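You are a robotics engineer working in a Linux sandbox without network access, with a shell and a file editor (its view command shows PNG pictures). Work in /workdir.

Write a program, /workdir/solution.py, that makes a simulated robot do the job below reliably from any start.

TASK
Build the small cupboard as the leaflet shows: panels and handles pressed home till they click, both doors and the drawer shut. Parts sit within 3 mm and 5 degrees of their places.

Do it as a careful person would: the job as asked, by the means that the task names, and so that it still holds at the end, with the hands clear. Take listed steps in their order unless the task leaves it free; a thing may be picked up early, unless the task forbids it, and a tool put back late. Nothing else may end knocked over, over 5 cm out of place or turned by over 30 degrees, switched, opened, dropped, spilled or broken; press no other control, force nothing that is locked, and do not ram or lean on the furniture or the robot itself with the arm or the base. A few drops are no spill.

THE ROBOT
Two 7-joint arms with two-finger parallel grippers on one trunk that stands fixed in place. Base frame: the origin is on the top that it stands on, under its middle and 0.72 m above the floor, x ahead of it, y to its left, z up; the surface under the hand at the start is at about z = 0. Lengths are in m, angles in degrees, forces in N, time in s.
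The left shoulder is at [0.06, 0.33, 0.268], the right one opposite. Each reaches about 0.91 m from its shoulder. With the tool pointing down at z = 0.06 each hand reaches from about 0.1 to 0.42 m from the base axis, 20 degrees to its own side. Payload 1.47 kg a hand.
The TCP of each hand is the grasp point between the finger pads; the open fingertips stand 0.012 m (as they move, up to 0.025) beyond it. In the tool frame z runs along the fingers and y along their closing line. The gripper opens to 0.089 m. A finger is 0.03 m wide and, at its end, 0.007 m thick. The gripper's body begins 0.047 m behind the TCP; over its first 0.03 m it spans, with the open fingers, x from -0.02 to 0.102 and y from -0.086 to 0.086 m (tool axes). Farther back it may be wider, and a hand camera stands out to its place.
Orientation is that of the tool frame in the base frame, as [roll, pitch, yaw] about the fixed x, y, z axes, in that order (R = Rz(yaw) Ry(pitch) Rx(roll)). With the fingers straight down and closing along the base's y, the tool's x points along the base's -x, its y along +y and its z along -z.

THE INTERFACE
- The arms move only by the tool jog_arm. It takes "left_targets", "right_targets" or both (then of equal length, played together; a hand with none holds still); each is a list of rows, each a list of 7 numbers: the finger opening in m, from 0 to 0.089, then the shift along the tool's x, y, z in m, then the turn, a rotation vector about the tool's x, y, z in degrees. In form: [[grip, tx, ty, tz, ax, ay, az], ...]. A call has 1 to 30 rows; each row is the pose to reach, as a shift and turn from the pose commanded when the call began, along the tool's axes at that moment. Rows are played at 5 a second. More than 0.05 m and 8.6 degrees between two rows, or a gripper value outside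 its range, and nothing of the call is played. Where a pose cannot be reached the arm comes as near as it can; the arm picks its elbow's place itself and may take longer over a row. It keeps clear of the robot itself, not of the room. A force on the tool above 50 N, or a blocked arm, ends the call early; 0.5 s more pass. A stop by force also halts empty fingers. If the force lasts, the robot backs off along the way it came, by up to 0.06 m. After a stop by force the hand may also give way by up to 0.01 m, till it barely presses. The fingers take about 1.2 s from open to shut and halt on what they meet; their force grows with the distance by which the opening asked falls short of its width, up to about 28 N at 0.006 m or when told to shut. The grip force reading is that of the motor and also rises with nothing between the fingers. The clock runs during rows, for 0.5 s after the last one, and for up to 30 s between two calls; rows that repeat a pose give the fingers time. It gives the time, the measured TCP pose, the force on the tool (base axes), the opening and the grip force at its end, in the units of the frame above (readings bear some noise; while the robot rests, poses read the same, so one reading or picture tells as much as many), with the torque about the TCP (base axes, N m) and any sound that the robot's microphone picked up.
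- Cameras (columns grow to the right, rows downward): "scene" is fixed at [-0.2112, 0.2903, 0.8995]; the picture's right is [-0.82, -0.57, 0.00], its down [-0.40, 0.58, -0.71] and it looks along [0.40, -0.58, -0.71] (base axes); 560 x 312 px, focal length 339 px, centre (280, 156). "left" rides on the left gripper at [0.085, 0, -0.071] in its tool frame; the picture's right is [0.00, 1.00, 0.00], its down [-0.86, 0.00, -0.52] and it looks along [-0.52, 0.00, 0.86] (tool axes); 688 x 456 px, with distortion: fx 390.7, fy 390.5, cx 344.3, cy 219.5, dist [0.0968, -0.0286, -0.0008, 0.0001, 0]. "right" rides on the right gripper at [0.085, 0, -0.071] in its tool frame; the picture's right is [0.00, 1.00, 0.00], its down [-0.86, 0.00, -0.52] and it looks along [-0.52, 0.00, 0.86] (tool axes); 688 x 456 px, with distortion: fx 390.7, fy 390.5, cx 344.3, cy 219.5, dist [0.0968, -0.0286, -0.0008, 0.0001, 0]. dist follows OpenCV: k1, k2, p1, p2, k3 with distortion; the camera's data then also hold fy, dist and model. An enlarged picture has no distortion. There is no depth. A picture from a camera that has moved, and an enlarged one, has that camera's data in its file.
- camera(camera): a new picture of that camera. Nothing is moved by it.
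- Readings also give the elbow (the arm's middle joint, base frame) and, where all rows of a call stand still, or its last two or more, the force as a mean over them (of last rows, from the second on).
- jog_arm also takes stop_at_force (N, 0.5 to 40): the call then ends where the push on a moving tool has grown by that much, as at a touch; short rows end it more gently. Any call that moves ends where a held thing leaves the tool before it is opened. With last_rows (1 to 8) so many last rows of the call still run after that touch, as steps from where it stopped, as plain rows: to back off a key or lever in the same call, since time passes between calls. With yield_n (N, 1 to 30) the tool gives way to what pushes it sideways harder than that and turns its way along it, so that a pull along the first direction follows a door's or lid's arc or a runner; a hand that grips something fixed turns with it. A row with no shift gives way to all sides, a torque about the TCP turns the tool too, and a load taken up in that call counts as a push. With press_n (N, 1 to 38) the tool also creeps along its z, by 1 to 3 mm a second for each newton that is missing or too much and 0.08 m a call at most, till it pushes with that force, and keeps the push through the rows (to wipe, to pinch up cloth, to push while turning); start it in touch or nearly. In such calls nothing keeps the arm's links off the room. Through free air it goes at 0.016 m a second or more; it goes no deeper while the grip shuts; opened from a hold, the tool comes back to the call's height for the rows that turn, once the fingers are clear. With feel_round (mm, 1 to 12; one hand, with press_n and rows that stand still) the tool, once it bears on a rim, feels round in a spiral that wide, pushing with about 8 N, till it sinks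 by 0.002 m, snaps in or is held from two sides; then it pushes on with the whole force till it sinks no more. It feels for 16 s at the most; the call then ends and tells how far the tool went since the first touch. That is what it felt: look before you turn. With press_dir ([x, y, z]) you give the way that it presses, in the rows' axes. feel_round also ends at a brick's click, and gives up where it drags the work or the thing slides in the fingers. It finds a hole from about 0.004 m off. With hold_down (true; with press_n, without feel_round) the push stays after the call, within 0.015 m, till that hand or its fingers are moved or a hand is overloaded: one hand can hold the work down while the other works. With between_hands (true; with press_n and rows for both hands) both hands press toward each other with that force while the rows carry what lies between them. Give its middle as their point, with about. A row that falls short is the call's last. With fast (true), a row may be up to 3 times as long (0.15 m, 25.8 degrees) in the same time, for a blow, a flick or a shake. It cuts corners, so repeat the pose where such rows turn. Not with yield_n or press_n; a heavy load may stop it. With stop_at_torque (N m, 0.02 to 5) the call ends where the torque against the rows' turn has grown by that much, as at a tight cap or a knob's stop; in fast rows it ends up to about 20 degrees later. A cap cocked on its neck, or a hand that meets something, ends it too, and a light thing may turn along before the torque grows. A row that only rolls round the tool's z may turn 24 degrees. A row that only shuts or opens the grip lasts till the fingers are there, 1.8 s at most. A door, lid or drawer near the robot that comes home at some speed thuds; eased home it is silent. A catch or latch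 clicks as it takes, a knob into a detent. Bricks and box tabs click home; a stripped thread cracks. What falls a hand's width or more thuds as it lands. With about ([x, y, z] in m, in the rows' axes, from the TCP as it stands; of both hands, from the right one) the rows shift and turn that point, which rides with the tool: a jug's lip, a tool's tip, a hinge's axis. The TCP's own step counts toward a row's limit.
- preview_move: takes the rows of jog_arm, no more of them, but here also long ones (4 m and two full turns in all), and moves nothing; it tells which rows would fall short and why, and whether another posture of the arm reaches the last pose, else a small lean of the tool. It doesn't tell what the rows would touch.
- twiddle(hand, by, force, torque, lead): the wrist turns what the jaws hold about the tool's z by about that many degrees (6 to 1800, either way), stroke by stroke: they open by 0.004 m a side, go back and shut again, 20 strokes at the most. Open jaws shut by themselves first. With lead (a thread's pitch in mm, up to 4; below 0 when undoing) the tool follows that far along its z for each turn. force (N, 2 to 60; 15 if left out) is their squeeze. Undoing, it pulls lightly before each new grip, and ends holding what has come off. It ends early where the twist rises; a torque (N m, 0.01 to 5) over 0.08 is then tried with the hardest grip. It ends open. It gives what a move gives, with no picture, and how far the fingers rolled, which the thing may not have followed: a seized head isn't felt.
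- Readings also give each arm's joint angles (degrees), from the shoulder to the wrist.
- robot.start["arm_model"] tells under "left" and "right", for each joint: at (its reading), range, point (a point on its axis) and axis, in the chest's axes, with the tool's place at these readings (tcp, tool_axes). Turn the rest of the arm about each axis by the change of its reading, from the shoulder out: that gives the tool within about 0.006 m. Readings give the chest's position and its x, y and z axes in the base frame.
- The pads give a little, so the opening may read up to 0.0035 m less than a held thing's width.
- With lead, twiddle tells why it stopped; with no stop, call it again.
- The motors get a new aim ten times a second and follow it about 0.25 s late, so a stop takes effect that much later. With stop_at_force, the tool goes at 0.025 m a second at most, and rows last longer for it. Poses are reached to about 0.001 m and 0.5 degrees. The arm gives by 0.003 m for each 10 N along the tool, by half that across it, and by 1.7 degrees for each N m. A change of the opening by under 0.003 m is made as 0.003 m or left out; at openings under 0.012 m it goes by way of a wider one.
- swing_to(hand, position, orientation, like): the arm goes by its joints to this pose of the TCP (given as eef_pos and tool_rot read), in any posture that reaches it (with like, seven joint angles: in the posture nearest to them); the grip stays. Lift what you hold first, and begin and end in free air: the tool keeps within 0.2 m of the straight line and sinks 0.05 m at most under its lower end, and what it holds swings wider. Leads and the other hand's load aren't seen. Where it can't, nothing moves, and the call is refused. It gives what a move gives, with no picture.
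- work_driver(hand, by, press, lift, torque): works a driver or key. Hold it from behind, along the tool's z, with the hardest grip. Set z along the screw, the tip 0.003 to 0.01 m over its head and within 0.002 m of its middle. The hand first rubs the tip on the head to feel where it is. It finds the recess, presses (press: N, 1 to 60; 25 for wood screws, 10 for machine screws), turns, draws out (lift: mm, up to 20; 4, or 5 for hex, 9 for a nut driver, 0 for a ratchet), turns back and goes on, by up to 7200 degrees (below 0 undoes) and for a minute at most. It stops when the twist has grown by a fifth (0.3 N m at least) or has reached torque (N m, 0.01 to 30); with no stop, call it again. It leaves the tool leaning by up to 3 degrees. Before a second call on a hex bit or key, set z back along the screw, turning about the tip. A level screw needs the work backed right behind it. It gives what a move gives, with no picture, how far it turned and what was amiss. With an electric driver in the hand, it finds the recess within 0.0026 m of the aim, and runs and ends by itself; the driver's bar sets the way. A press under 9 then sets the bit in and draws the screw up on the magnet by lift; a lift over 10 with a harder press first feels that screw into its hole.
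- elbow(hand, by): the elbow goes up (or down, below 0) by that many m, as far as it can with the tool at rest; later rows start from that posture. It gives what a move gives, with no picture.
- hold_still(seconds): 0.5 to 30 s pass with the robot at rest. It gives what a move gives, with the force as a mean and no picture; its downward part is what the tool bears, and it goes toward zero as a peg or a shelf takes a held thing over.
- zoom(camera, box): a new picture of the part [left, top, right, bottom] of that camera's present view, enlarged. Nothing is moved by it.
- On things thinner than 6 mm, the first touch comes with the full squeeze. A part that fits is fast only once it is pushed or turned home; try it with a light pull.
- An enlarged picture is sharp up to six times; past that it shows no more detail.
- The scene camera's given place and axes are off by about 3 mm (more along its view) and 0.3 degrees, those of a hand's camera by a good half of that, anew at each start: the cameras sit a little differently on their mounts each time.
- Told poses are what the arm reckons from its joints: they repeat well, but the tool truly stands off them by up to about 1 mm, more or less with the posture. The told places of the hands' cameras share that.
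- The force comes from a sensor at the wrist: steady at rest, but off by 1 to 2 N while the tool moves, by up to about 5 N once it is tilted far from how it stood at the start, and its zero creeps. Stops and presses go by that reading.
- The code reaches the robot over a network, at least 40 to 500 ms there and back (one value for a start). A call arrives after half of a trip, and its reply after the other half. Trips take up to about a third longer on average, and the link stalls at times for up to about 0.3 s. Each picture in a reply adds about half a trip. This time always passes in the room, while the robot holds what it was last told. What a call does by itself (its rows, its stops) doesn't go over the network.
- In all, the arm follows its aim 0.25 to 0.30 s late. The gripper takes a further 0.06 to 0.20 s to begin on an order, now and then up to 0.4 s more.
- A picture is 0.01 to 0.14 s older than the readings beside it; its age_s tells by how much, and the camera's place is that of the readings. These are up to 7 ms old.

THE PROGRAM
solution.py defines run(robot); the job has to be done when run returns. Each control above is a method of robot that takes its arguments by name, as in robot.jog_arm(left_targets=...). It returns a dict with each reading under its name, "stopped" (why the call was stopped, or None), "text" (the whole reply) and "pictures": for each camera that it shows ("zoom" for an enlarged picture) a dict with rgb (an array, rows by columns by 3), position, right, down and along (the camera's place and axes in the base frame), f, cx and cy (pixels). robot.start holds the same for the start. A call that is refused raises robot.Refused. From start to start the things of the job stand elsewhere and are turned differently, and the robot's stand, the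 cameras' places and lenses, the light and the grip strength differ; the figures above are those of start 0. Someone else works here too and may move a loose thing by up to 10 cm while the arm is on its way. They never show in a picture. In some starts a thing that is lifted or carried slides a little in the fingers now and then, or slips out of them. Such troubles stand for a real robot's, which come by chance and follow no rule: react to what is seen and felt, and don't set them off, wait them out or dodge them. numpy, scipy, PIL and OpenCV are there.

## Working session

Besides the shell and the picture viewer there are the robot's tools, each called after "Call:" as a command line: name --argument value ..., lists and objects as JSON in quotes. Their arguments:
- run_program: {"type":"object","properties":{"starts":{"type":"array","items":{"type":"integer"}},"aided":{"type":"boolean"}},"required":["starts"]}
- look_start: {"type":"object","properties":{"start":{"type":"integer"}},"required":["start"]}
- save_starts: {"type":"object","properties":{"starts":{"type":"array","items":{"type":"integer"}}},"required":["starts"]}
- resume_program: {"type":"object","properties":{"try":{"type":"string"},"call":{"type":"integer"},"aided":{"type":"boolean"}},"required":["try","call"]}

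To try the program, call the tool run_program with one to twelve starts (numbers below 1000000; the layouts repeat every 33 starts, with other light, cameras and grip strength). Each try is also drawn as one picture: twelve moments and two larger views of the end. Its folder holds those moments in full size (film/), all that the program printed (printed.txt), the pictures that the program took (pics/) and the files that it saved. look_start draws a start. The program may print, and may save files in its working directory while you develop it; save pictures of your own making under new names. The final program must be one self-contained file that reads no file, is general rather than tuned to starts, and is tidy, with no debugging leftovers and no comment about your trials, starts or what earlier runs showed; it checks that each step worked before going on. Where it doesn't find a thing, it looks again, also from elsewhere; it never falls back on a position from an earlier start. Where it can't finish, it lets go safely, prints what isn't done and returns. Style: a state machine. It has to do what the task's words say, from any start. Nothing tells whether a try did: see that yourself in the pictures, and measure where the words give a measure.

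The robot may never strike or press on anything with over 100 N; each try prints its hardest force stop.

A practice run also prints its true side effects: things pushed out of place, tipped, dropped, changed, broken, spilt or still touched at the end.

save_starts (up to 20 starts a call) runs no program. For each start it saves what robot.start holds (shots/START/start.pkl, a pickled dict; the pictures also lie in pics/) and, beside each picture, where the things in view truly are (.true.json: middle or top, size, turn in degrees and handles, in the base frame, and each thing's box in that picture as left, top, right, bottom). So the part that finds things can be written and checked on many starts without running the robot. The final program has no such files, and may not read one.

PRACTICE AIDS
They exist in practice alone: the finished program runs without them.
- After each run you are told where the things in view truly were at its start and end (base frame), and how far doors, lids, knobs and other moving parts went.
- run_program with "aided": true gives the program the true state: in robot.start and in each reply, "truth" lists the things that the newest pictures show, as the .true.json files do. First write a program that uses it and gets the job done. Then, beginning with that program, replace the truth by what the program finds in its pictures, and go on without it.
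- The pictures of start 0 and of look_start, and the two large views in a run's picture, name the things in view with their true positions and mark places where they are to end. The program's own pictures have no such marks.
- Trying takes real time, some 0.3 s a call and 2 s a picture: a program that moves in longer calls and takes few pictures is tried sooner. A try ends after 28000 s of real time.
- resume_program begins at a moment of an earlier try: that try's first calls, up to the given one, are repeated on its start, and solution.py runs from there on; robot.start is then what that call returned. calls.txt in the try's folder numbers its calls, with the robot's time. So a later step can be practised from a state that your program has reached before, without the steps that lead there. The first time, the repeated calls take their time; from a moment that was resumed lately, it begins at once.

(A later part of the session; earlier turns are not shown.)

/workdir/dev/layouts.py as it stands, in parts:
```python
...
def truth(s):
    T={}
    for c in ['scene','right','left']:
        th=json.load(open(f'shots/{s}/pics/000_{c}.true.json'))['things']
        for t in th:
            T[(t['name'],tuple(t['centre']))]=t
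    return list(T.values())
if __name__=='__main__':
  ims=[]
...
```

View /workdir/dev/lay0.png

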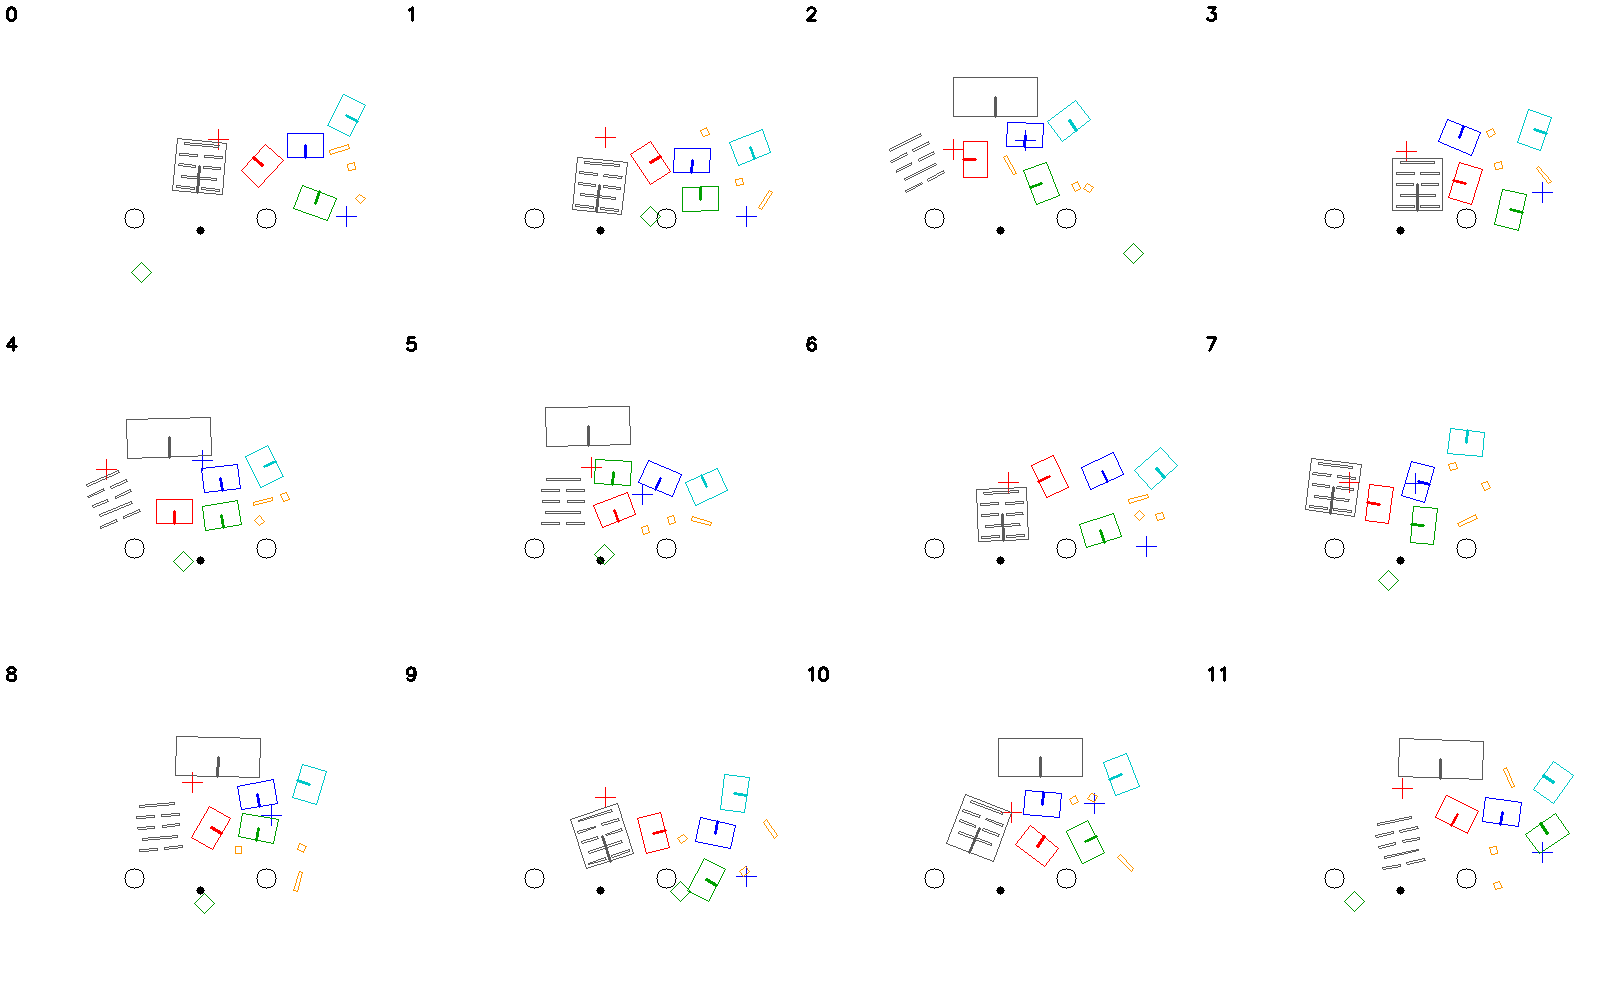

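View /workdir/dev/lay1.png

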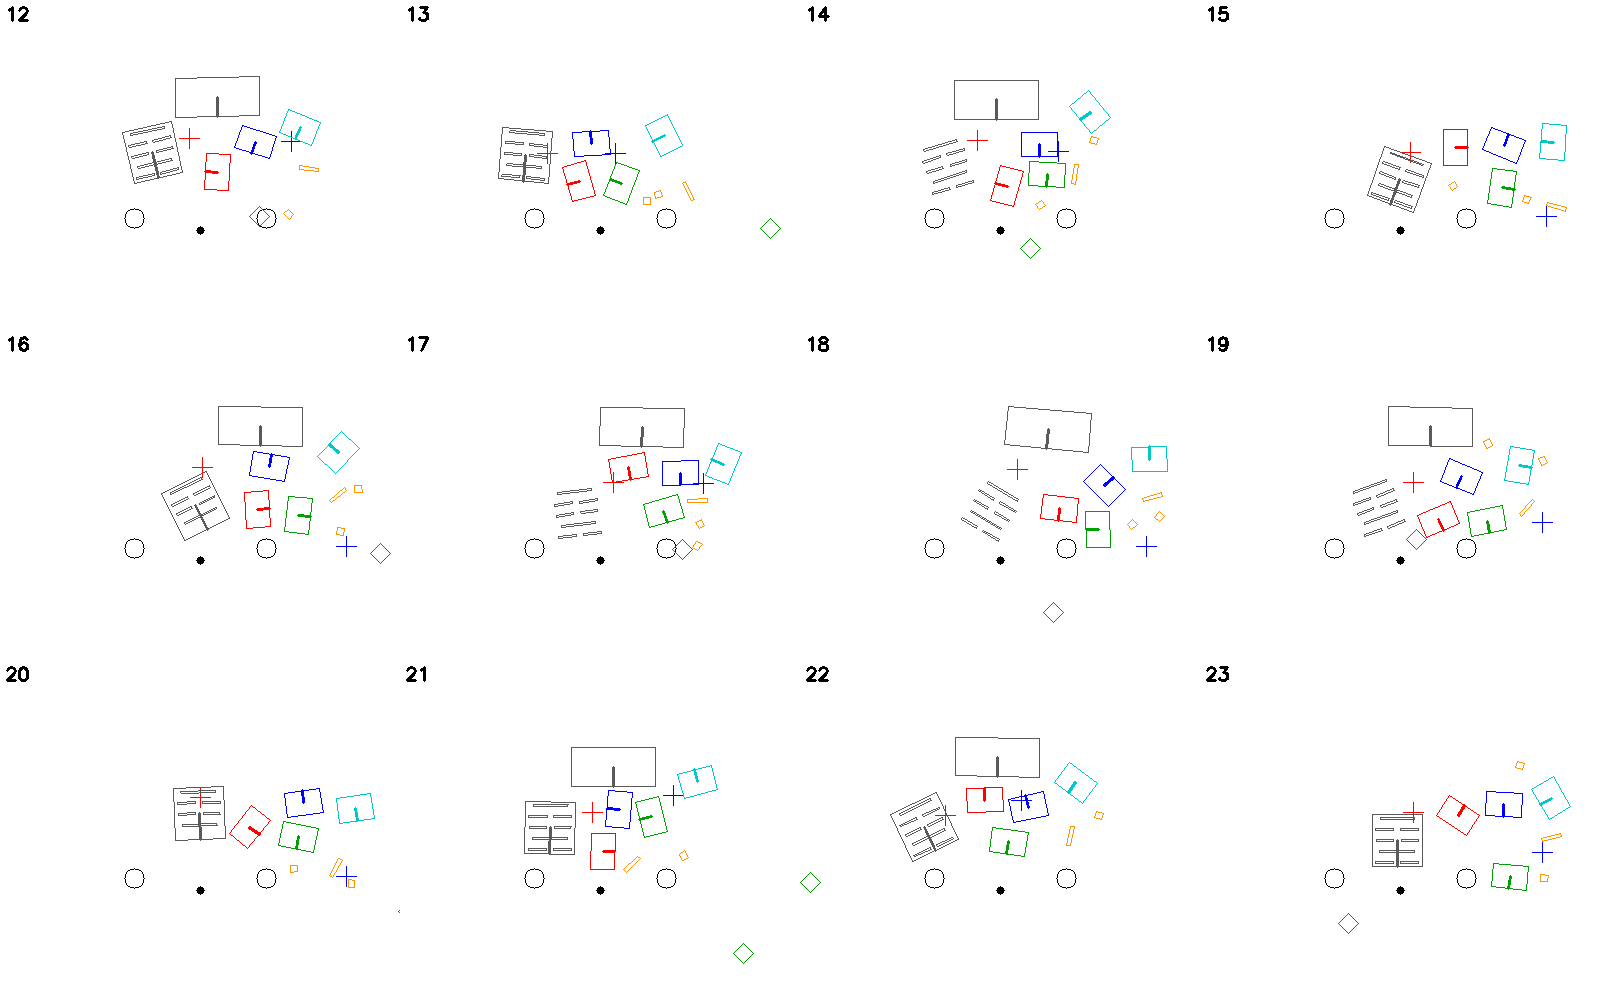

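View /workdir/dev/lay2.png

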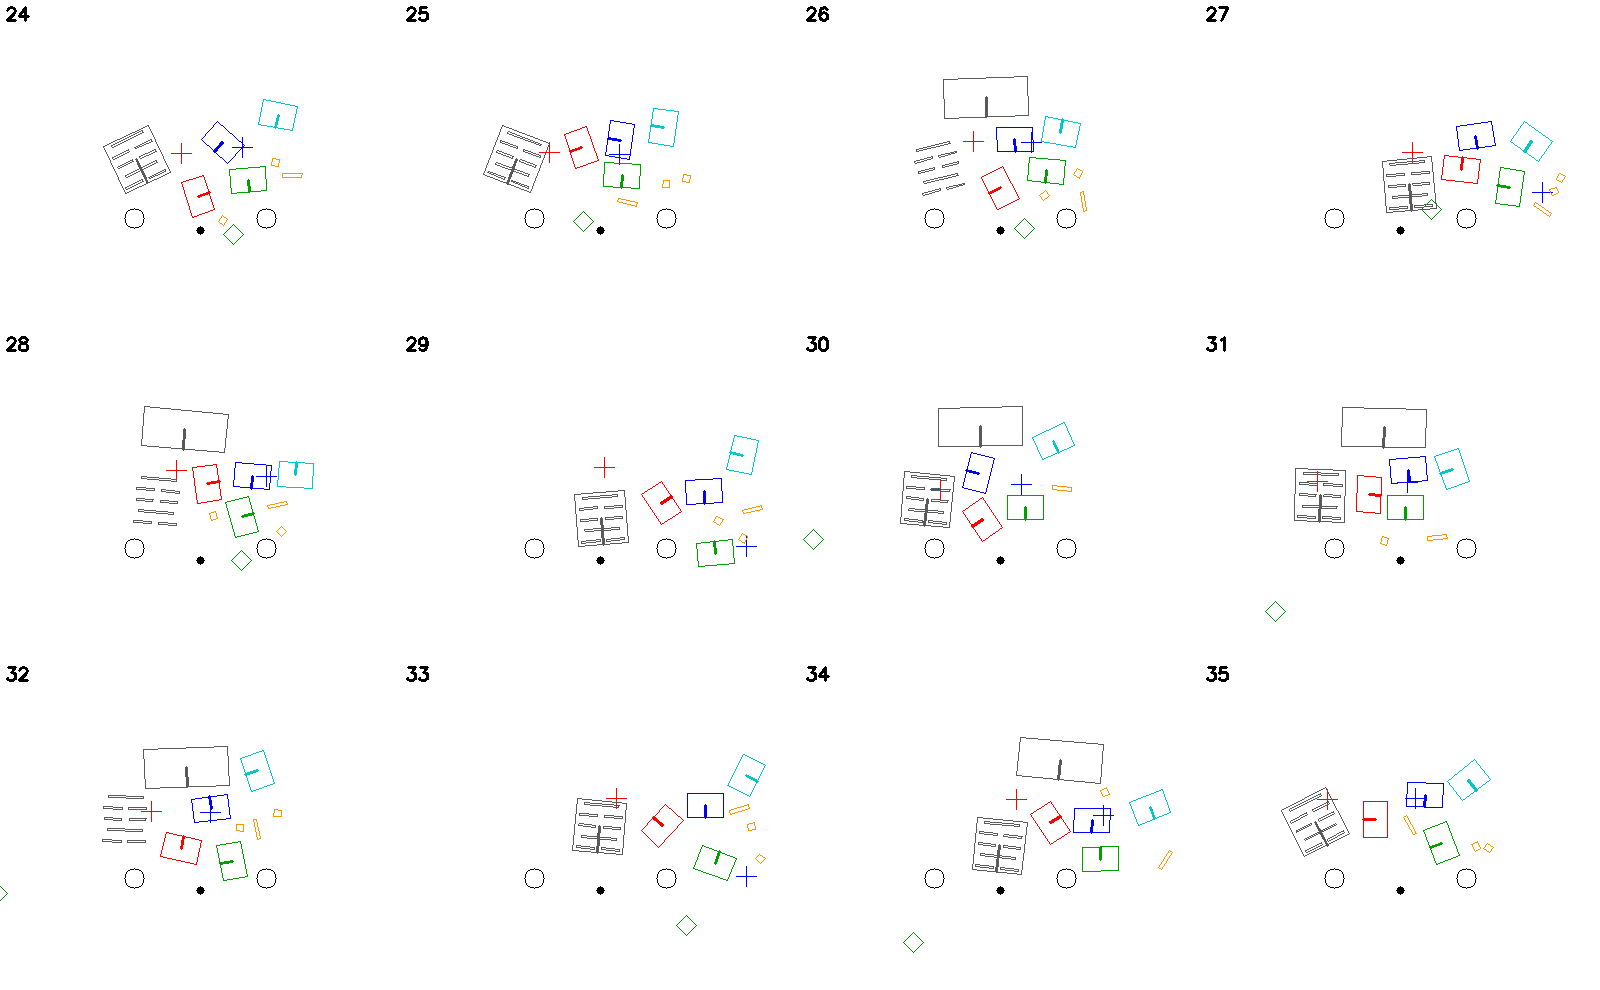

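```bash
cd /workdir; python3 -c "
import pickle,cv2,numpy as np
ims=[]
for s in range(36):
    d=pickle.load(open(f'shots/{s}/start.pkl','rb'))
    im=d['pictures']['scene']['rgb'][:,:,::-1].copy(); print(s,im.shape,d['pictures']['scene']['f'],d['pictures']['left']['f'],d['pictures']['left']['rgb'].shape, d['pictures']['left']['dist'])
    im=cv2.resize(im,(560,312)); cv2.putText(im,str(s),(5,20),0,0.7,(0,0,255),2); ims.append(im)
for k in range(3):
    cv2.imwrite(f'dev/sc{k}.png',np.vstack([np.hstack(ims[k*12+r*3:k*12+r*3+3]) for r in range(4)]))
"
```

```text
0 (312, 560, 3) 339.0 390.7 (456, 688, 3) [ 0.0968 -0.0286 -0.0008  0.0001  0.    ]
1 (312, 560, 3) 336.2 390.7 (456, 688, 3) [ 0.0968 -0.0286 -0.0008  0.0001  0.    ]
2 (312, 560, 3) 428.6 390.7 (456, 688, 3) [ 0.0968 -0.0286 -0.0008  0.0001  0.    ]
3 (312, 560, 3) 428.6 390.7 (456, 688, 3) [ 0.0968 -0.0286 -0.0008  0.0001  0.    ]
4 (312, 560, 3) 428.6 390.7 (456, 688, 3) [ 0.0968 -0.0286 -0.0008  0.0001  0.    ]
5 (312, 560, 3) 428.6 390.7 (456, 688, 3) [ 0.0968 -0.0286 -0.0008  0.0001  0.    ]
6 (312, 560, 3) 428.6 390.7 (456, 688, 3) [ 0.0968 -0.0286 -0.0008  0.0001  0.    ]
7 (312, 560, 3) 428.6 390.7 (456, 688, 3) [ 0.0968 -0.0286 -0.0008  0.0001  0.    ]
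8 (312, 560, 3) 428.6 390.7 (456, 688, 3) [ 0.0968 -0.0286 -0.0008  0.0001  0.    ]
9 (312, 560, 3) 319.0 390.7 (456, 688, 3) [ 0.0968 -0.0286 -0.0008  0.0001  0.    ]
10 (312, 560, 3) 428.6 390.7 (456, 688, 3) [ 0.0968 -0.0286 -0.0008  0.0001  0.    ]
11 (312, 560, 3) 287.7 390.7 (456, 688, 3) [ 0.0968 -0.0286 -0.0008  0.0001  0.    ]
12 (312, 560, 3) 387.2 390.7 (456, 688, 3) [ 0.0968 -0.0286 -0.0008  0.0001  0.    ]
13 (312, 560, 3) 334.7 390.7 (456, 688, 3) [ 0.0968 -0.0286 -0.0008  0.0001  0.    ]
14 (312, 560, 3) 428.6 390.7 (456, 688, 3) [ 0.0968 -0.0286 -0.0008  0.0001  0.    ]
15 (312, 560, 3) 428.6 390.7 (456, 688, 3) [ 0.0968 -0.0286 -0.0008  0.0001  0.    ]
16 (312, 560, 3) 332.8 390.7 (456, 688, 3) [ 0.0968 -0.0286 -0.0008  0.0001  0.    ]
17 (312, 560, 3) 384.3 390.7 (456, 688, 3) [ 0.0968 -0.0286 -0.0008  0.0001  0.    ]
18 (312, 560, 3) 428.6 390.7 (456, 688, 3) [ 0.0968 -0.0286 -0.0008  0.0001  0.    ]
19 (312, 560, 3) 324.4 390.7 (456, 688, 3) [ 0.0968 -0.0286 -0.0008  0.0001  0.    ]
20 (312, 560, 3) 365.9 390.7 (456, 688, 3) [ 0.0968 -0.0286 -0.0008  0.0001  0.    ]
21 (312, 560, 3) 428.6 390.7 (456, 688, 3) [ 0.0968 -0.0286 -0.0008  0.0001  0.    ]
22 (312, 560, 3) 428.6 390.7 (456, 688, 3) [ 0.0968 -0.0286 -0.0008  0.0001  0.    ]
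23 (312, 560, 3) 315.8 390.7 (456, 688, 3) [ 0.0968 -0.0286 -0.0008  0.0001  0.    ]
24 (312, 560, 3) 396.4 390.7 (456, 688, 3) [ 0.0968 -0.0286 -0.0008  0.0001  0.    ]
25 (312, 560, 3) 428.6 390.7 (456, 688, 3) [ 0.0968 -0.0286 -0.0008  0.0001  0.    ]
26 (312, 560, 3) 420.0 390.7 (456, 688, 3) [ 0.0968 -0.0286 -0.0008  0.0001  0.    ]
27 (312, 560, 3) 306.3 390.7 (456, 688, 3) [ 0.0968 -0.0286 -0.0008  0.0001  0.    ]
28 (312, 560, 3) 428.6 390.7 (456, 688, 3) [ 0.0968 -0.0286 -0.0008  0.0001  0.    ]
29 (312, 560, 3) 428.6 390.7 (456, 688, 3) [ 0.0968 -0.0286 -0.0008  0.0001  0.    ]
30 (312, 560, 3) 428.6 390.7 (456, 688, 3) [ 0.0968 -0.0286 -0.0008  0.0001  0.    ]
31 (312, 560, 3) 386.5 390.7 (456, 688, 3) [ 0.0968 -0.0286 -0.0008  0.0001  0.    ]
32 (312, 560, 3) 428.6 390.7 (456, 688, 3) [ 0.0968 -0.0286 -0.0008  0.0001  0.    ]
33 (312, 560, 3) 428.6 390.7 (456, 688, 3) [ 0.0968 -0.0286 -0.0008  0.0001  0.    ]
34 (312, 560, 3) 428.6 390.7 (456, 688, 3) [ 0.0968 -0.0286 -0.0008  0.0001  0.    ]
35 (312, 560, 3) 428.6 390.7 (456, 688, 3) [ 0.0968 -0.0286 -0.0008  0.0001  0.    ]
```

View /workdir/dev/sc0.png

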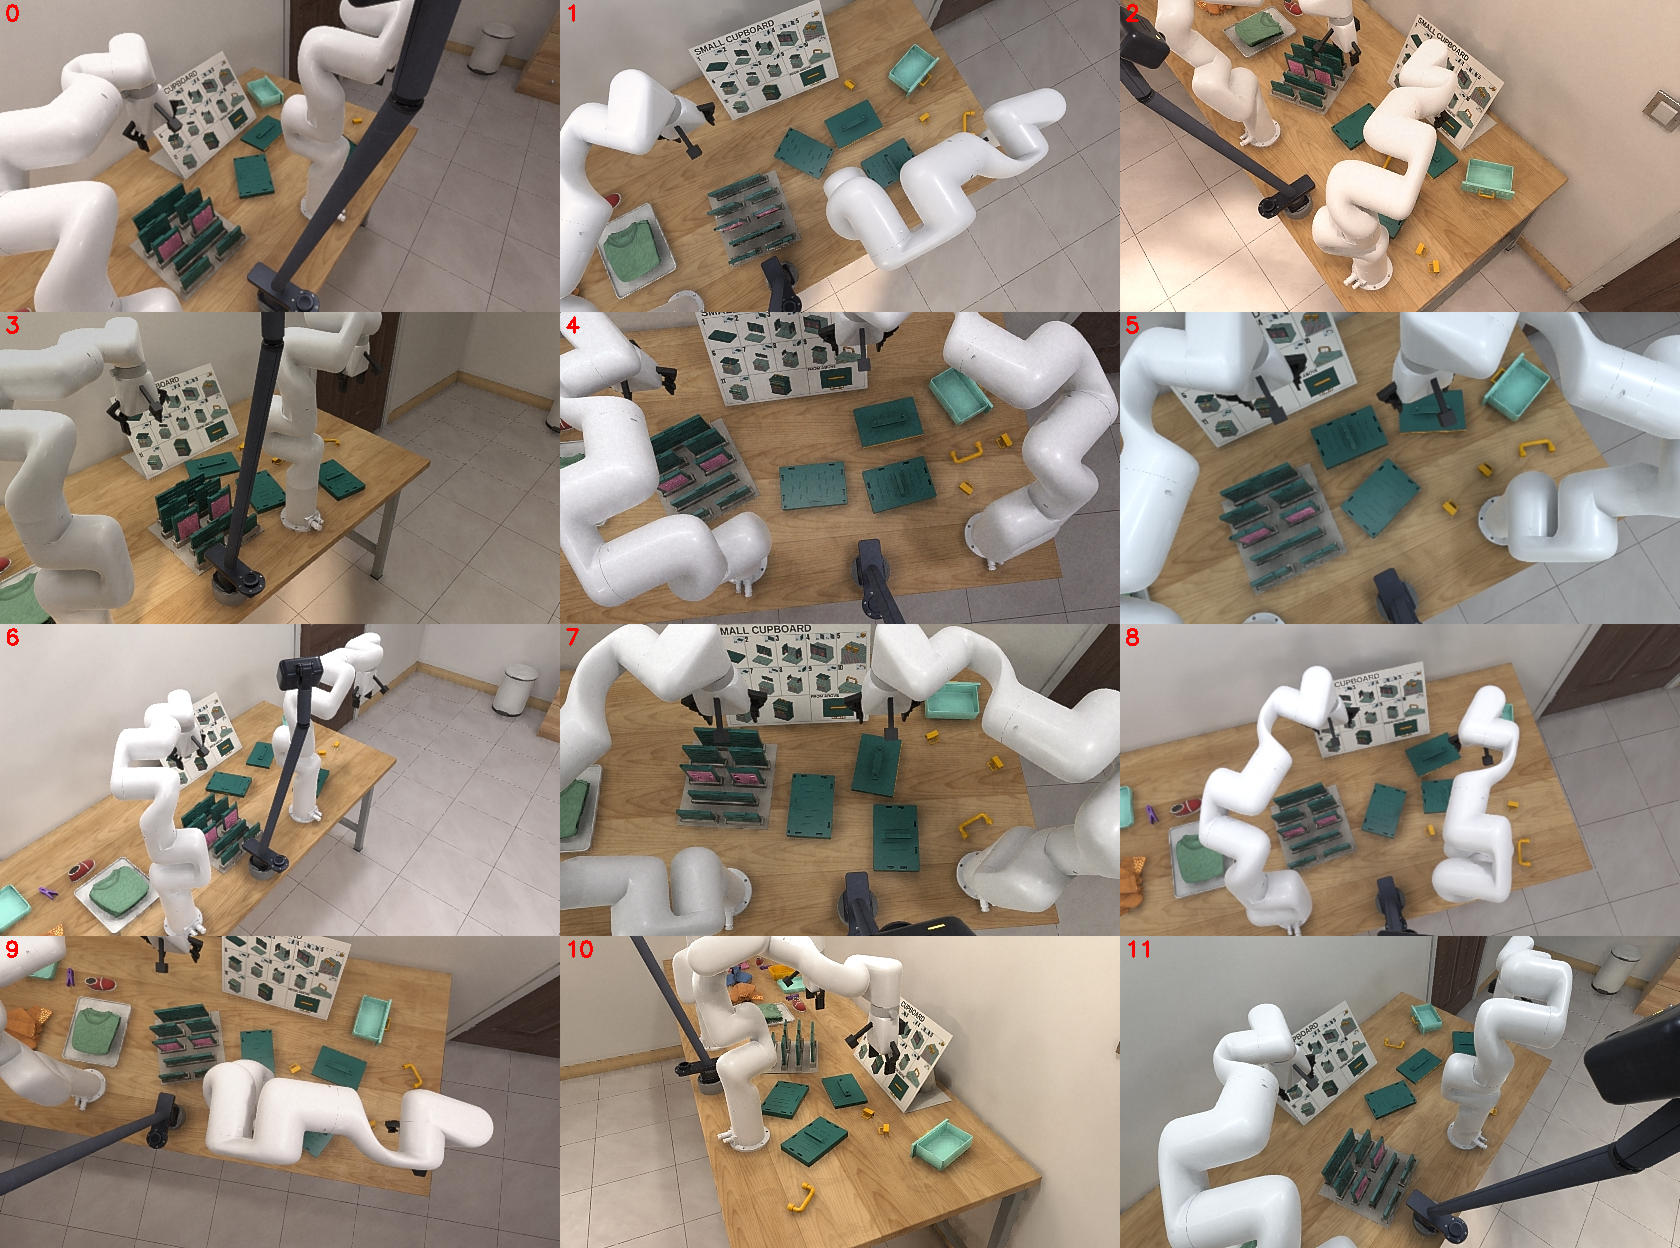

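```bash
cd /workdir; grep -o '{"name": "[a-z ]*leaflet[^}]*}' shots/*/pics/000_scene.true.json | head -40; python3 -c "
import sys; sys.path.insert(0,'dev')
from layouts import truth
for t in truth(4): print(t)
"
cat > solution.py <<'E'
import numpy as np, cv2
def run(robot):
    r=robot.zoom(camera='scene',box=[125,0,285,120])
    print(r['text']); p=r['pictures']['zoom']; print({k:(v if k!='rgb' else v.shape) for k,v in p.items()})
    for b in ([135,10,215,70],[195,0,275,60],[145,55,225,115],[205,40,285,100]):
        r=robot.zoom(camera='scene',box=b)
        p=r['pictures']['zoom']; print({k:(v if k!='rgb' else v.shape) for k,v in p.items()})
    r=robot.zoom(camera='left',box=[0,0,688,456])
    p=r['pictures']['zoom']; print({k:(v if k!='rgb' else v.shape) for k,v in p.items()})
    r=robot.zoom(camera='left',box=[100,100,200,200])
    p=r['pictures']['zoom']; print({k:(v if k!='rgb' else v.shape) for k,v in p.items()})
    print(r.keys())
    r=robot.jog_arm(left_targets=[[0.089,0,0,-0.02,0,0,0]])
    print(r['text'],r['pictures'].keys())
    print(dir(robot))
    print(robot.preview_move(left_targets=[[0.089,0,0,-0.02,0,0,0],[0.089,-1,0,-0.02,0,0,0]]))
E
```

```text
shots/10/pics/000_scene.true.json:{"name": "small cupboard leaflet", "centre": [0.662, -0.2, 0.133], "size": [0.42, 0.193, 0.265], "yaw": -90.0, "tilt": 0, "foot_top_z": [0.0, 0.265], "box": [293, 60, 394, 178]}
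shots/11/pics/000_scene.true.json:{"name": "small cupboard leaflet", "centre": [0.655, -0.204, 0.133], "size": [0.42, 0.193, 0.265], "yaw": -92.0, "tilt": 0, "foot_top_z": [0.0, 0.265], "box": [137, 65, 257, 190]}
shots/12/pics/000_scene.true.json:{"name": "small cupboard leaflet", "centre": [0.665, -0.088, 0.133], "size": [0.42, 0.193, 0.265], "yaw": -89.0, "tilt": 0, "foot_top_z": [0.0, 0.265], "box": [261, 0, 412, 121]}
shots/14/pics/000_scene.true.json:{"name": "small cupboard leaflet", "centre": [0.651, 0.02, 0.133], "size": [0.42, 0.193, 0.265], "yaw": -90.0, "tilt": 0, "foot_top_z": [0.0, 0.265], "box": [198, 0, 350, 94]}
shots/16/pics/000_scene.true.json:{"name": "small cupboard leaflet", "centre": [0.668, -0.302, 0.133], "size": [0.42, 0.193, 0.265], "yaw": -91.0, "tilt": 0, "foot_top_z": [0.0, 0.265], "box": [259, 21, 374, 159]}
shots/17/pics/000_scene.true.json:{"name": "small cupboard leaflet", "centre": [0.664, -0.211, 0.133], "size": [0.42, 0.193, 0.265], "yaw": -91.0, "tilt": 0, "foot_top_z": [0.0, 0.265], "box": [254, 0, 411, 123]}
shots/18/pics/000_scene.true.json:{"name": "small cupboard leaflet", "centre": [0.654, -0.242, 0.133], "size": [0.42, 0.193, 0.265], "yaw": -95.0, "tilt": 0, "foot_top_z": [0.0, 0.265], "box": [202, 18, 320, 97]}
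shots/19/pics/000_scene.true.json:{"name": "small cupboard leaflet", "centre": [0.667, -0.152, 0.133], "size": [0.42, 0.193, 0.265], "yaw": -91.0, "tilt": 0, "foot_top_z": [0.0, 0.265], "box": [124, 21, 269, 134]}
shots/2/pics/000_scene.true.json:{"name": "small cupboard leaflet", "centre": [0.664, 0.022, 0.133], "size": [0.42, 0.193, 0.265], "yaw": -90.0, "tilt": 0, "foot_top_z": [0.0, 0.265], "box": [267, 13, 385, 151]}
shots/21/pics/000_scene.true.json:{"name": "small cupboard leaflet", "centre": [0.614, -0.068, 0.133], "size": [0.42, 0.193, 0.265], "yaw": -90.0, "tilt": 0, "foot_top_z": [0.0, 0.265], "box": [243, 37, 344, 156]}
shots/22/pics/000_scene.true.json:{"name": "small cupboard leaflet", "centre": [0.664, 0.013, 0.133], "size": [0.42, 0.193, 0.265], "yaw": -91.0, "tilt": 0, "foot_top_z": [0.0, 0.265], "box": [117, 43, 263, 193]}
shots/26/pics/000_scene.true.json:{"name": "small cupboard leaflet", "centre": [0.663, 0.069, 0.133], "size": [0.42, 0.193, 0.265], "yaw": -88.0, "tilt": 0, "foot_top_z": [0.0, 0.265], "box": [217, 0, 364, 82]}
shots/28/pics/000_scene.true.json:{"name": "small cupboard leaflet", "centre": [0.651, 0.076, 0.133], "size": [0.42, 0.193, 0.265], "yaw": -95.0, "tilt": 0, "foot_top_z": [0.0, 0.265], "box": [177, 0, 329, 102]}
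shots/30/pics/000_scene.true.json:{"name": "small cupboard leaflet", "centre": [0.666, 0.098, 0.133], "size": [0.42, 0.193, 0.265], "yaw": -89.0, "tilt": 0, "foot_top_z": [0.0, 0.265], "box": [106, 10, 256, 187]}
shots/31/pics/000_scene.true.json:{"name": "small cupboard leaflet", "centre": [0.661, 0.08, 0.133], "size": [0.42, 0.193, 0.265], "yaw": -91.0, "tilt": 0, "foot_top_z": [0.0, 0.265], "box": [156, 44, 291, 168]}
shots/32/pics/000_scene.true.json:{"name": "small cupboard leaflet", "centre": [0.613, 0.068, 0.133], "size": [0.42, 0.193, 0.265], "yaw": -88.0, "tilt": 0, "foot_top_z": [0.0, 0.265], "box": [145, 86, 287, 214]}
shots/34/pics/000_scene.true.json:{"name": "small cupboard leaflet", "centre": [0.648, -0.301, 0.133], "size": [0.42, 0.193, 0.265], "yaw": -95.0, "tilt": 0, "foot_top_z": [0.0, 0.265], "box": [144, 27, 233, 168]}
shots/4/pics/000_scene.true.json:{"name": "small cupboard leaflet", "centre": [0.611, 0.155, 0.133], "size": [0.42, 0.193, 0.265], "yaw": -88.0, "tilt": 0, "foot_top_z": [0.0, 0.265], "box": [135, 0, 308, 94]}
shots/5/pics/000_scene.true.json:{"name": "small cupboard leaflet", "centre": [0.669, 0.059, 0.133], "size": [0.42, 0.193, 0.265], "yaw": -89.0, "tilt": 0, "foot_top_z": [0.0, 0.265], "box": [50, 0, 237, 136]}
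shots/8/pics/000_scene.true.json:{"name": "small cupboard leaflet", "centre": [0.665, -0.091, 0.133], "size": [0.42, 0.193, 0.265], "yaw": -91.0, "tilt": 0, "foot_top_z": [0.0, 0.265], "box": [194, 37, 310, 134]}
{'name': 'small cupboard plinth', 'centre': [0.243, 0.127, 0.014], 'size': [0.18, 0.12, 0.027], 'yaw': -90.0, 'tilt': 0, 'foot_top_z': [0.0, 0.027]}
{'name': 'left small pink door', 'centre': [0.282, 0.498, 0.065], 'size': [0.084, 0.01, 0.115], 'yaw': -67.0, 'tilt': 0, 'foot_top_z': [0.008, 0.123]}
{'name': 'right small pink door', 'centre': [0.33, 0.384, 0.065], 'size': [0.084, 0.01, 0.115], 'yaw': -67.0, 'tilt': 0, 'foot_top_z': [0.008, 0.123]}
{'name': 'small drawer', 'centre': [0.467, -0.322, 0.027], 'size': [0.174, 0.124, 0.054], 'yaw': 26.0, 'tilt': 0, 'foot_top_z': [0.0, 0.054]}
{'name': 'tall back panel', 'centre': [0.407, 0.484, 0.066], 'size': [0.174, 0.01, 0.116], 'yaw': -67.0, 'tilt': 0, 'foot_top_z': [0.008, 0.124], 'box': [227, -21, 540, 137]}
{'name': 'tall side panel', 'centre': [0.333, 0.52, 0.066], 'size': [0.01, 0.091, 0.116], 'yaw': -157.0, 'tilt': 0, 'foot_top_z': [0.008, 0.124]}
{'name': 'tall side panel', 'centre': [0.381, 0.405, 0.066], 'size': [0.01, 0.091, 0.116], 'yaw': -157.0, 'tilt': 0, 'foot_top_z': [0.008, 0.124], 'box': [134, -23, 314, 61]}
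{'name': 'door handle', 'centre': [0.315, -0.424, 0.009], 'size': [0.036, 0.032, 0.018], 'yaw': -160.0, 'tilt': 0, 'foot_top_z': [0.0, 0.018]}
{'name': 'door handle', 'centre': [0.196, -0.297, 0.009], 'size': [0.036, 0.032, 0.018], 'yaw': 44.0, 'tilt': 0, 'foot_top_z': [0.0, 0.018]}
{'name': 'small cupboard shelf', 'centre': [0.222, -0.109, 0.015], 'size': [0.18, 0.12, 0.03], 'yaw': -81.0, 'tilt': 0, 'foot_top_z': [0.0, 0.03]}
{'name': 'low back panel', 'centre': [0.255, 0.42, 0.044], 'size': [0.174, 0.01, 0.071], 'yaw': -67.0, 'tilt': 0, 'foot_top_z': [0.008, 0.079]}
{'name': 'low side panel', 'centre': [0.181, 0.456, 0.044], 'size': [0.01, 0.091, 0.071], 'yaw': -157.0, 'tilt': 0, 'foot_top_z': [0.008, 0.079]}
{'name': 'low side panel', 'centre': [0.229, 0.341, 0.044], 'size': [0.01, 0.091, 0.071], 'yaw': -157.0, 'tilt': 0, 'foot_top_z': [0.008, 0.079]}
{'name': 'small cupboard top', 'centre': [0.408, -0.104, 0.016], 'size': [0.18, 0.12, 0.032], 'yaw': -83.0, 'tilt': 0, 'foot_top_z': [0.0, 0.032]}
{'name': 'carrying handle', 'centre': [0.292, -0.315, 0.008], 'size': [0.098, 0.018, 0.04], 'yaw': -75.0, 'tilt': 97, 'foot_top_z': [-0.003, 0.02]}
{'name': 'small cupboard leaflet', 'centre': [0.611, 0.155, 0.133], 'size': [0.42, 0.193, 0.265], 'yaw': -88.0, 'tilt': 0, 'foot_top_z': [0.0, 0.265], 'box': [-33, 159, 260, 467]}
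```

Call:
run_program --starts '[1]'

```text
start 1: the program ran to its end; ended at 6 s after 9 calls; force stops 0; side effects: none; picture: runs/003_start1/film.png
truly, at the start (base frame, m): small cupboard plinth middle [0.336, -0.254, 0.014], turned 34.0 degrees; left small pink door middle [0.228, 0.064, 0.065], turned -96.0 degrees; right small pink door middle [0.214, -0.059, 0.065], turned -96.0 degrees; small drawer middle [0.413, -0.751, 0.027], turned -69.0 degrees; tall back panel middle [0.33, -0.01, 0.066], turned -96.0 degrees; tall side panel middle [0.282, 0.058, 0.066], turned 174.0 degrees; tall side panel middle [0.268, -0.065, 0.066], turned 174.0 degrees; door handle middle [0.239, -0.697, 0.009], turned -83.0 degrees; door handle middle [0.488, -0.525, 0.009], turned 21.0 degrees; small cupboard shelf middle [0.154, -0.502, 0.015], turned 91.0 degrees; low back panel middle [0.166, 0.009, 0.044], turned -96.0 degrees; low side panel middle [0.118, 0.076, 0.044], turned 174.0 degrees; low side panel middle [0.104, -0.047, 0.044], turned 174.0 degrees; small cupboard top middle [0.347, -0.46, 0.016], turned -91.0 degrees; carrying handle middle [0.15, -0.828, 0.008], turned 148.0 degrees; packing insert middle [0.221, 0.002, 0.014], turned -96.0 degrees
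truly, at the end (base frame, m): small cupboard plinth middle [0.336, -0.254, 0.014], turned 34.0 degrees; left small pink door middle [0.228, 0.064, 0.065], turned -96.0 degrees; right small pink door middle [0.214, -0.059, 0.065], turned -96.0 degrees; small drawer middle [0.413, -0.751, 0.027], turned -69.0 degrees; tall back panel middle [0.33, -0.01, 0.066], turned -96.0 degrees; tall side panel middle [0.282, 0.058, 0.066], turned 174.0 degrees; tall side panel middle [0.268, -0.065, 0.066], turned 174.0 degrees; door handle middle [0.239, -0.697, 0.009], turned -83.0 degrees; door handle middle [0.488, -0.525, 0.009], turned 21.0 degrees; small cupboard shelf middle [0.154, -0.502, 0.015], turned 91.0 degrees; low back panel middle [0.166, 0.009, 0.044], turned -96.0 degrees; low side panel middle [0.118, 0.076, 0.044], turned 174.0 degrees; low side panel middle [0.104, -0.047, 0.044], turned 174.0 degrees; small cupboard top middle [0.347, -0.46, 0.016], turned -91.0 degrees; carrying handle middle [0.15, -0.828, 0.008], turned 148.0 degrees; packing insert middle [0.221, 0.002, 0.014], turned -96.0 degrees
0, 'cy': 525.2, 'age_s': 0.063, 'rgb': (312, 560, 3)}
{'position': array([ 0.0693, -0.2525,  1.1801]), 'right': array([-0.4766, -0.8791,  0.    ]), 'down': array([-0.8626,  0.4677, -0.193 ]), 'along': array([ 0.1697, -0.092 , -0.9812]), 'f': 1748.1, 'cx': 462.0, 'cy': 603.2, 'age_s': 0.108, 'rgb': (312, 560, 3)}
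{'position': array([ 0.3775, -0.0288,  0.4022]), 'right': array([-0.0031,  1.    , -0.0014]), 'down': array([0.8559, 0.0034, 0.5172]), 'along': array([ 5.172e-01,  5.000e-04, -8.559e-01]), 'f': 398.3, 'cx': 344.2, 'cy': 217.7, 'age_s': 0.03, 'rgb': (452, 688, 3)}
{'position': array([ 0.3775, -0.0288,  0.4022]), 'right': array([-0.0031,  1.    , -0.0013]), 'down': array([0.8559, 0.0034, 0.5172]), 'along': array([ 5.172e-01,  6.000e-04, -8.559e-01]), 'f': 1797.9, 'cx': 1214.0, 'cy': 538.7, 'age_s': 0.031, 'rgb': (452, 688, 3)}
dict_keys(['stopped', 'text', '4.60 times; it has an f, cx and cy of its own', 'pictures'])
clock: 5.0
left_eef_pos: [0.4621, -0.0292, 0.352]
left_tool_rot: [-179.9, 0.1, -179.9]
left_ft_force: [-0.1, 0.0, 0.2]
left_torque: [0.0, -0.01, -0.01]
left_width: 0.0888
left_finger_force: 0.0
left_joint angles: [31.5, 13.1, 12.2, 80.6, -2.7, 86.5, -136.3]
left_elbow: [0.1531, 0.2599, 0.5419]
right_eef_pos: [0.0681, -0.7301, 0.2631]
right_tool_rot: [180.0, 0.1, 179.9]
right_ft_force: [0.0, 0.0, -0.1]
right_torque: [0.0, 0.0, 0.0]
right_width: 0.0888
right_finger_force: 0.0
right_joint angles: [-86.9, -14.5, -1.9, 126.2, -0.4, 68.3, 91.5]
right_elbow: [0.0569, -0.308, 0.565]
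left joints allow a turn about the tool's z of: [40.0, -310.0]
chest position: [0.0, 0.0001, 0.268]
chest axes: [[1.0, 0.0, 0.0], [0.0, 1.0, 0.0], [0.0, 0.0, 1.0]] dict_keys([])
['Refused', '__class__', '__delattr__', '__dict__', '__dir__', '__doc__', '__eq__', '__firstlineno__', '__format__', '__ge__', '__getattr__', '__getattribute__', '__getstate__', '__gt__', '__hash__', '__init__', '__init_subclass__', '__le__', '__lt__', '__module__', '__ne__', '__new__', '__reduce__', '__reduce_ex__', '__repr__', '__setattr__', '__sizeof__', '__static_attributes__', '__str__', '__subclasshook__', '__weakref__', '_answer', '_n', 'start']
{'stopped': None, 'text': 'left hand would fall short: row 2 (row 2: the arm is stretched; short by 0.893 m and 0.0 degrees; no clear posture reaches the last pose from here)', 'left hand would fall short': 'row 2 (row 2: the arm is stretched; short by 0.893 m and 0.0 degrees; no clear posture reaches the last pose from here)', 'pictures': {}}
```

```bash
cd /workdir; ls -R runs/003_start1; cat runs/003_start1/calls.txt; head -c 1500 runs/003_start1/printed.txt
```

```text
runs/003_start1:
calls.txt
film
film.png
pics
printed.txt
solution.py

runs/003_start1/film:
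00_0s.png
01_0s.png
02_0s.png
03_5s.png
04_5s.png
05_5s.png
06_5s.png
07_5s.png
08_5s.png
09_6s.png
10_6s.png
11_6s.png

runs/003_start1/pics:
000_left.json
000_left.png
000_right.json
000_right.png
000_scene.json
000_scene.png
001_zoom.json
001_zoom.png
002_zoom.json
002_zoom.png
003_zoom.json
003_zoom.png
004_zoom.json
004_zoom.png
005_zoom.json
005_zoom.png
006_zoom.json
006_zoom.png
007_zoom.json
007_zoom.png
1 0.2 s zoom
2 0.8 s zoom
3 1.4 s zoom
4 1.9 s zoom
5 2.4 s zoom
6 3.0 s zoom
7 3.5 s zoom
8 5.0 s jog_arm
9 5.3 s preview_move
2.60 times; it has an f, cx and cy of its own
{'position': array([ 0.0693, -0.2525,  1.1801]), 'right': array([-0.4766, -0.8791,  0.    ]), 'down': array([-0.8626,  0.4677, -0.193 ]), 'along': array([ 0.1697, -0.092 , -0.9812]), 'f': 874.1, 'cx': 475.0, 'cy': 405.6, 'age_s': 0.085, 'rgb': (312, 560, 3)}
{'position': array([ 0.0693, -0.2525,  1.1801]), 'right': array([-0.4766, -0.8791,  0.    ]), 'down': array([-0.8626,  0.4677, -0.193 ]), 'along': array([ 0.1697, -0.092 , -0.9812]), 'f': 1748.1, 'cx': 826.0, 'cy': 759.2, 'age_s': 0.073, 'rgb': (312, 560, 3)}
{'position': array([ 0.0693, -0.2525,  1.1801]), 'right': array([-0.4766, -0.8791,  0.    ]), 'down': array([-0.8626,  0.4677, -0.193 ]), 'along': array([ 0.1697, -0.092 , -0.9812]), 'f': 1748.1, 'cx': 514.0, 'cy': 811.2, 'age_s': 0.085, 'rgb': (312, 560, 3)}
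{'position': array([ 0.0693, -0.2525,  1.1801]), 'right': array([-0.4766, -0.8791,  0.    ]), 'down': array([-0.8626,  0.4677, -0.193 ]), 'along': array([ 0.1697, -0.092 , -0.9812]), 'f': 1748.1, 'cx': 774.0, 'cy': 525.2, 'age_s': 0.063, 'rgb': (312, 560, 3)}
{'position': array([ 0.0693, -0.2525,  1.1801]), 'right': array([-0.4766, -0.8791,  0.    ]), 'down': array([-0.8626,  0.4677, -0.193 ]), 'along': array([ 0.1697, -0.092 , -0.9812]), 'f': 1748.1, 'cx': 462.0, 'cy': 603.2, 'age_s': 0.108, 'rgb': (312, 560, 3)}
{'position': array([ 0.3775, -0.0288,  0.4022]), 'right': array([-0.0031,  1.    , -0.0014]), 'down': array([0.8559, 0.0034, 0.5172]), 'along': array([ 5.1
```

```bash
cd /workdir; cat > dev/mont.py <<'E'
import sys,cv2,numpy as np
def mont(files,out,cols=2,scale=1.0,label=True):
    ims=[cv2.imread(f) if isinstance(f,str) else f for f in files]
    ims=[cv2.resize(i,None,fx=scale,fy=scale,interpolation=cv2.INTER_CUBIC if scale>1 else cv2.INTER_AREA) for i in ims]
    h=max(i.shape[0] for i in ims);w=max(i.shape[1] for i in ims)
    rows=(len(ims)+cols-1)//cols
    M=np.zeros((rows*h,cols*w,3),np.uint8)
    for k,i in enumerate(ims):
        if label and isinstance(files[k],str): cv2.putText(i,files[k].split('/')[-1][:-4],(3,14),0,0.5,(0,0,255),1)
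        M[k//cols*h:k//cols*h+i.shape[0],k%cols*w:k%cols*w+i.shape[1]]=i
    cv2.imwrite(out,M)
if __name__=='__main__':
    mont(sys.argv[4:],sys.argv[1],int(sys.argv[2]),float(sys.argv[3]))
E
python3 dev/mont.py dev/m.png 2 1.5 runs/003_start1/pics/00[2345]_zoom.png
```

```text
(no output)
```

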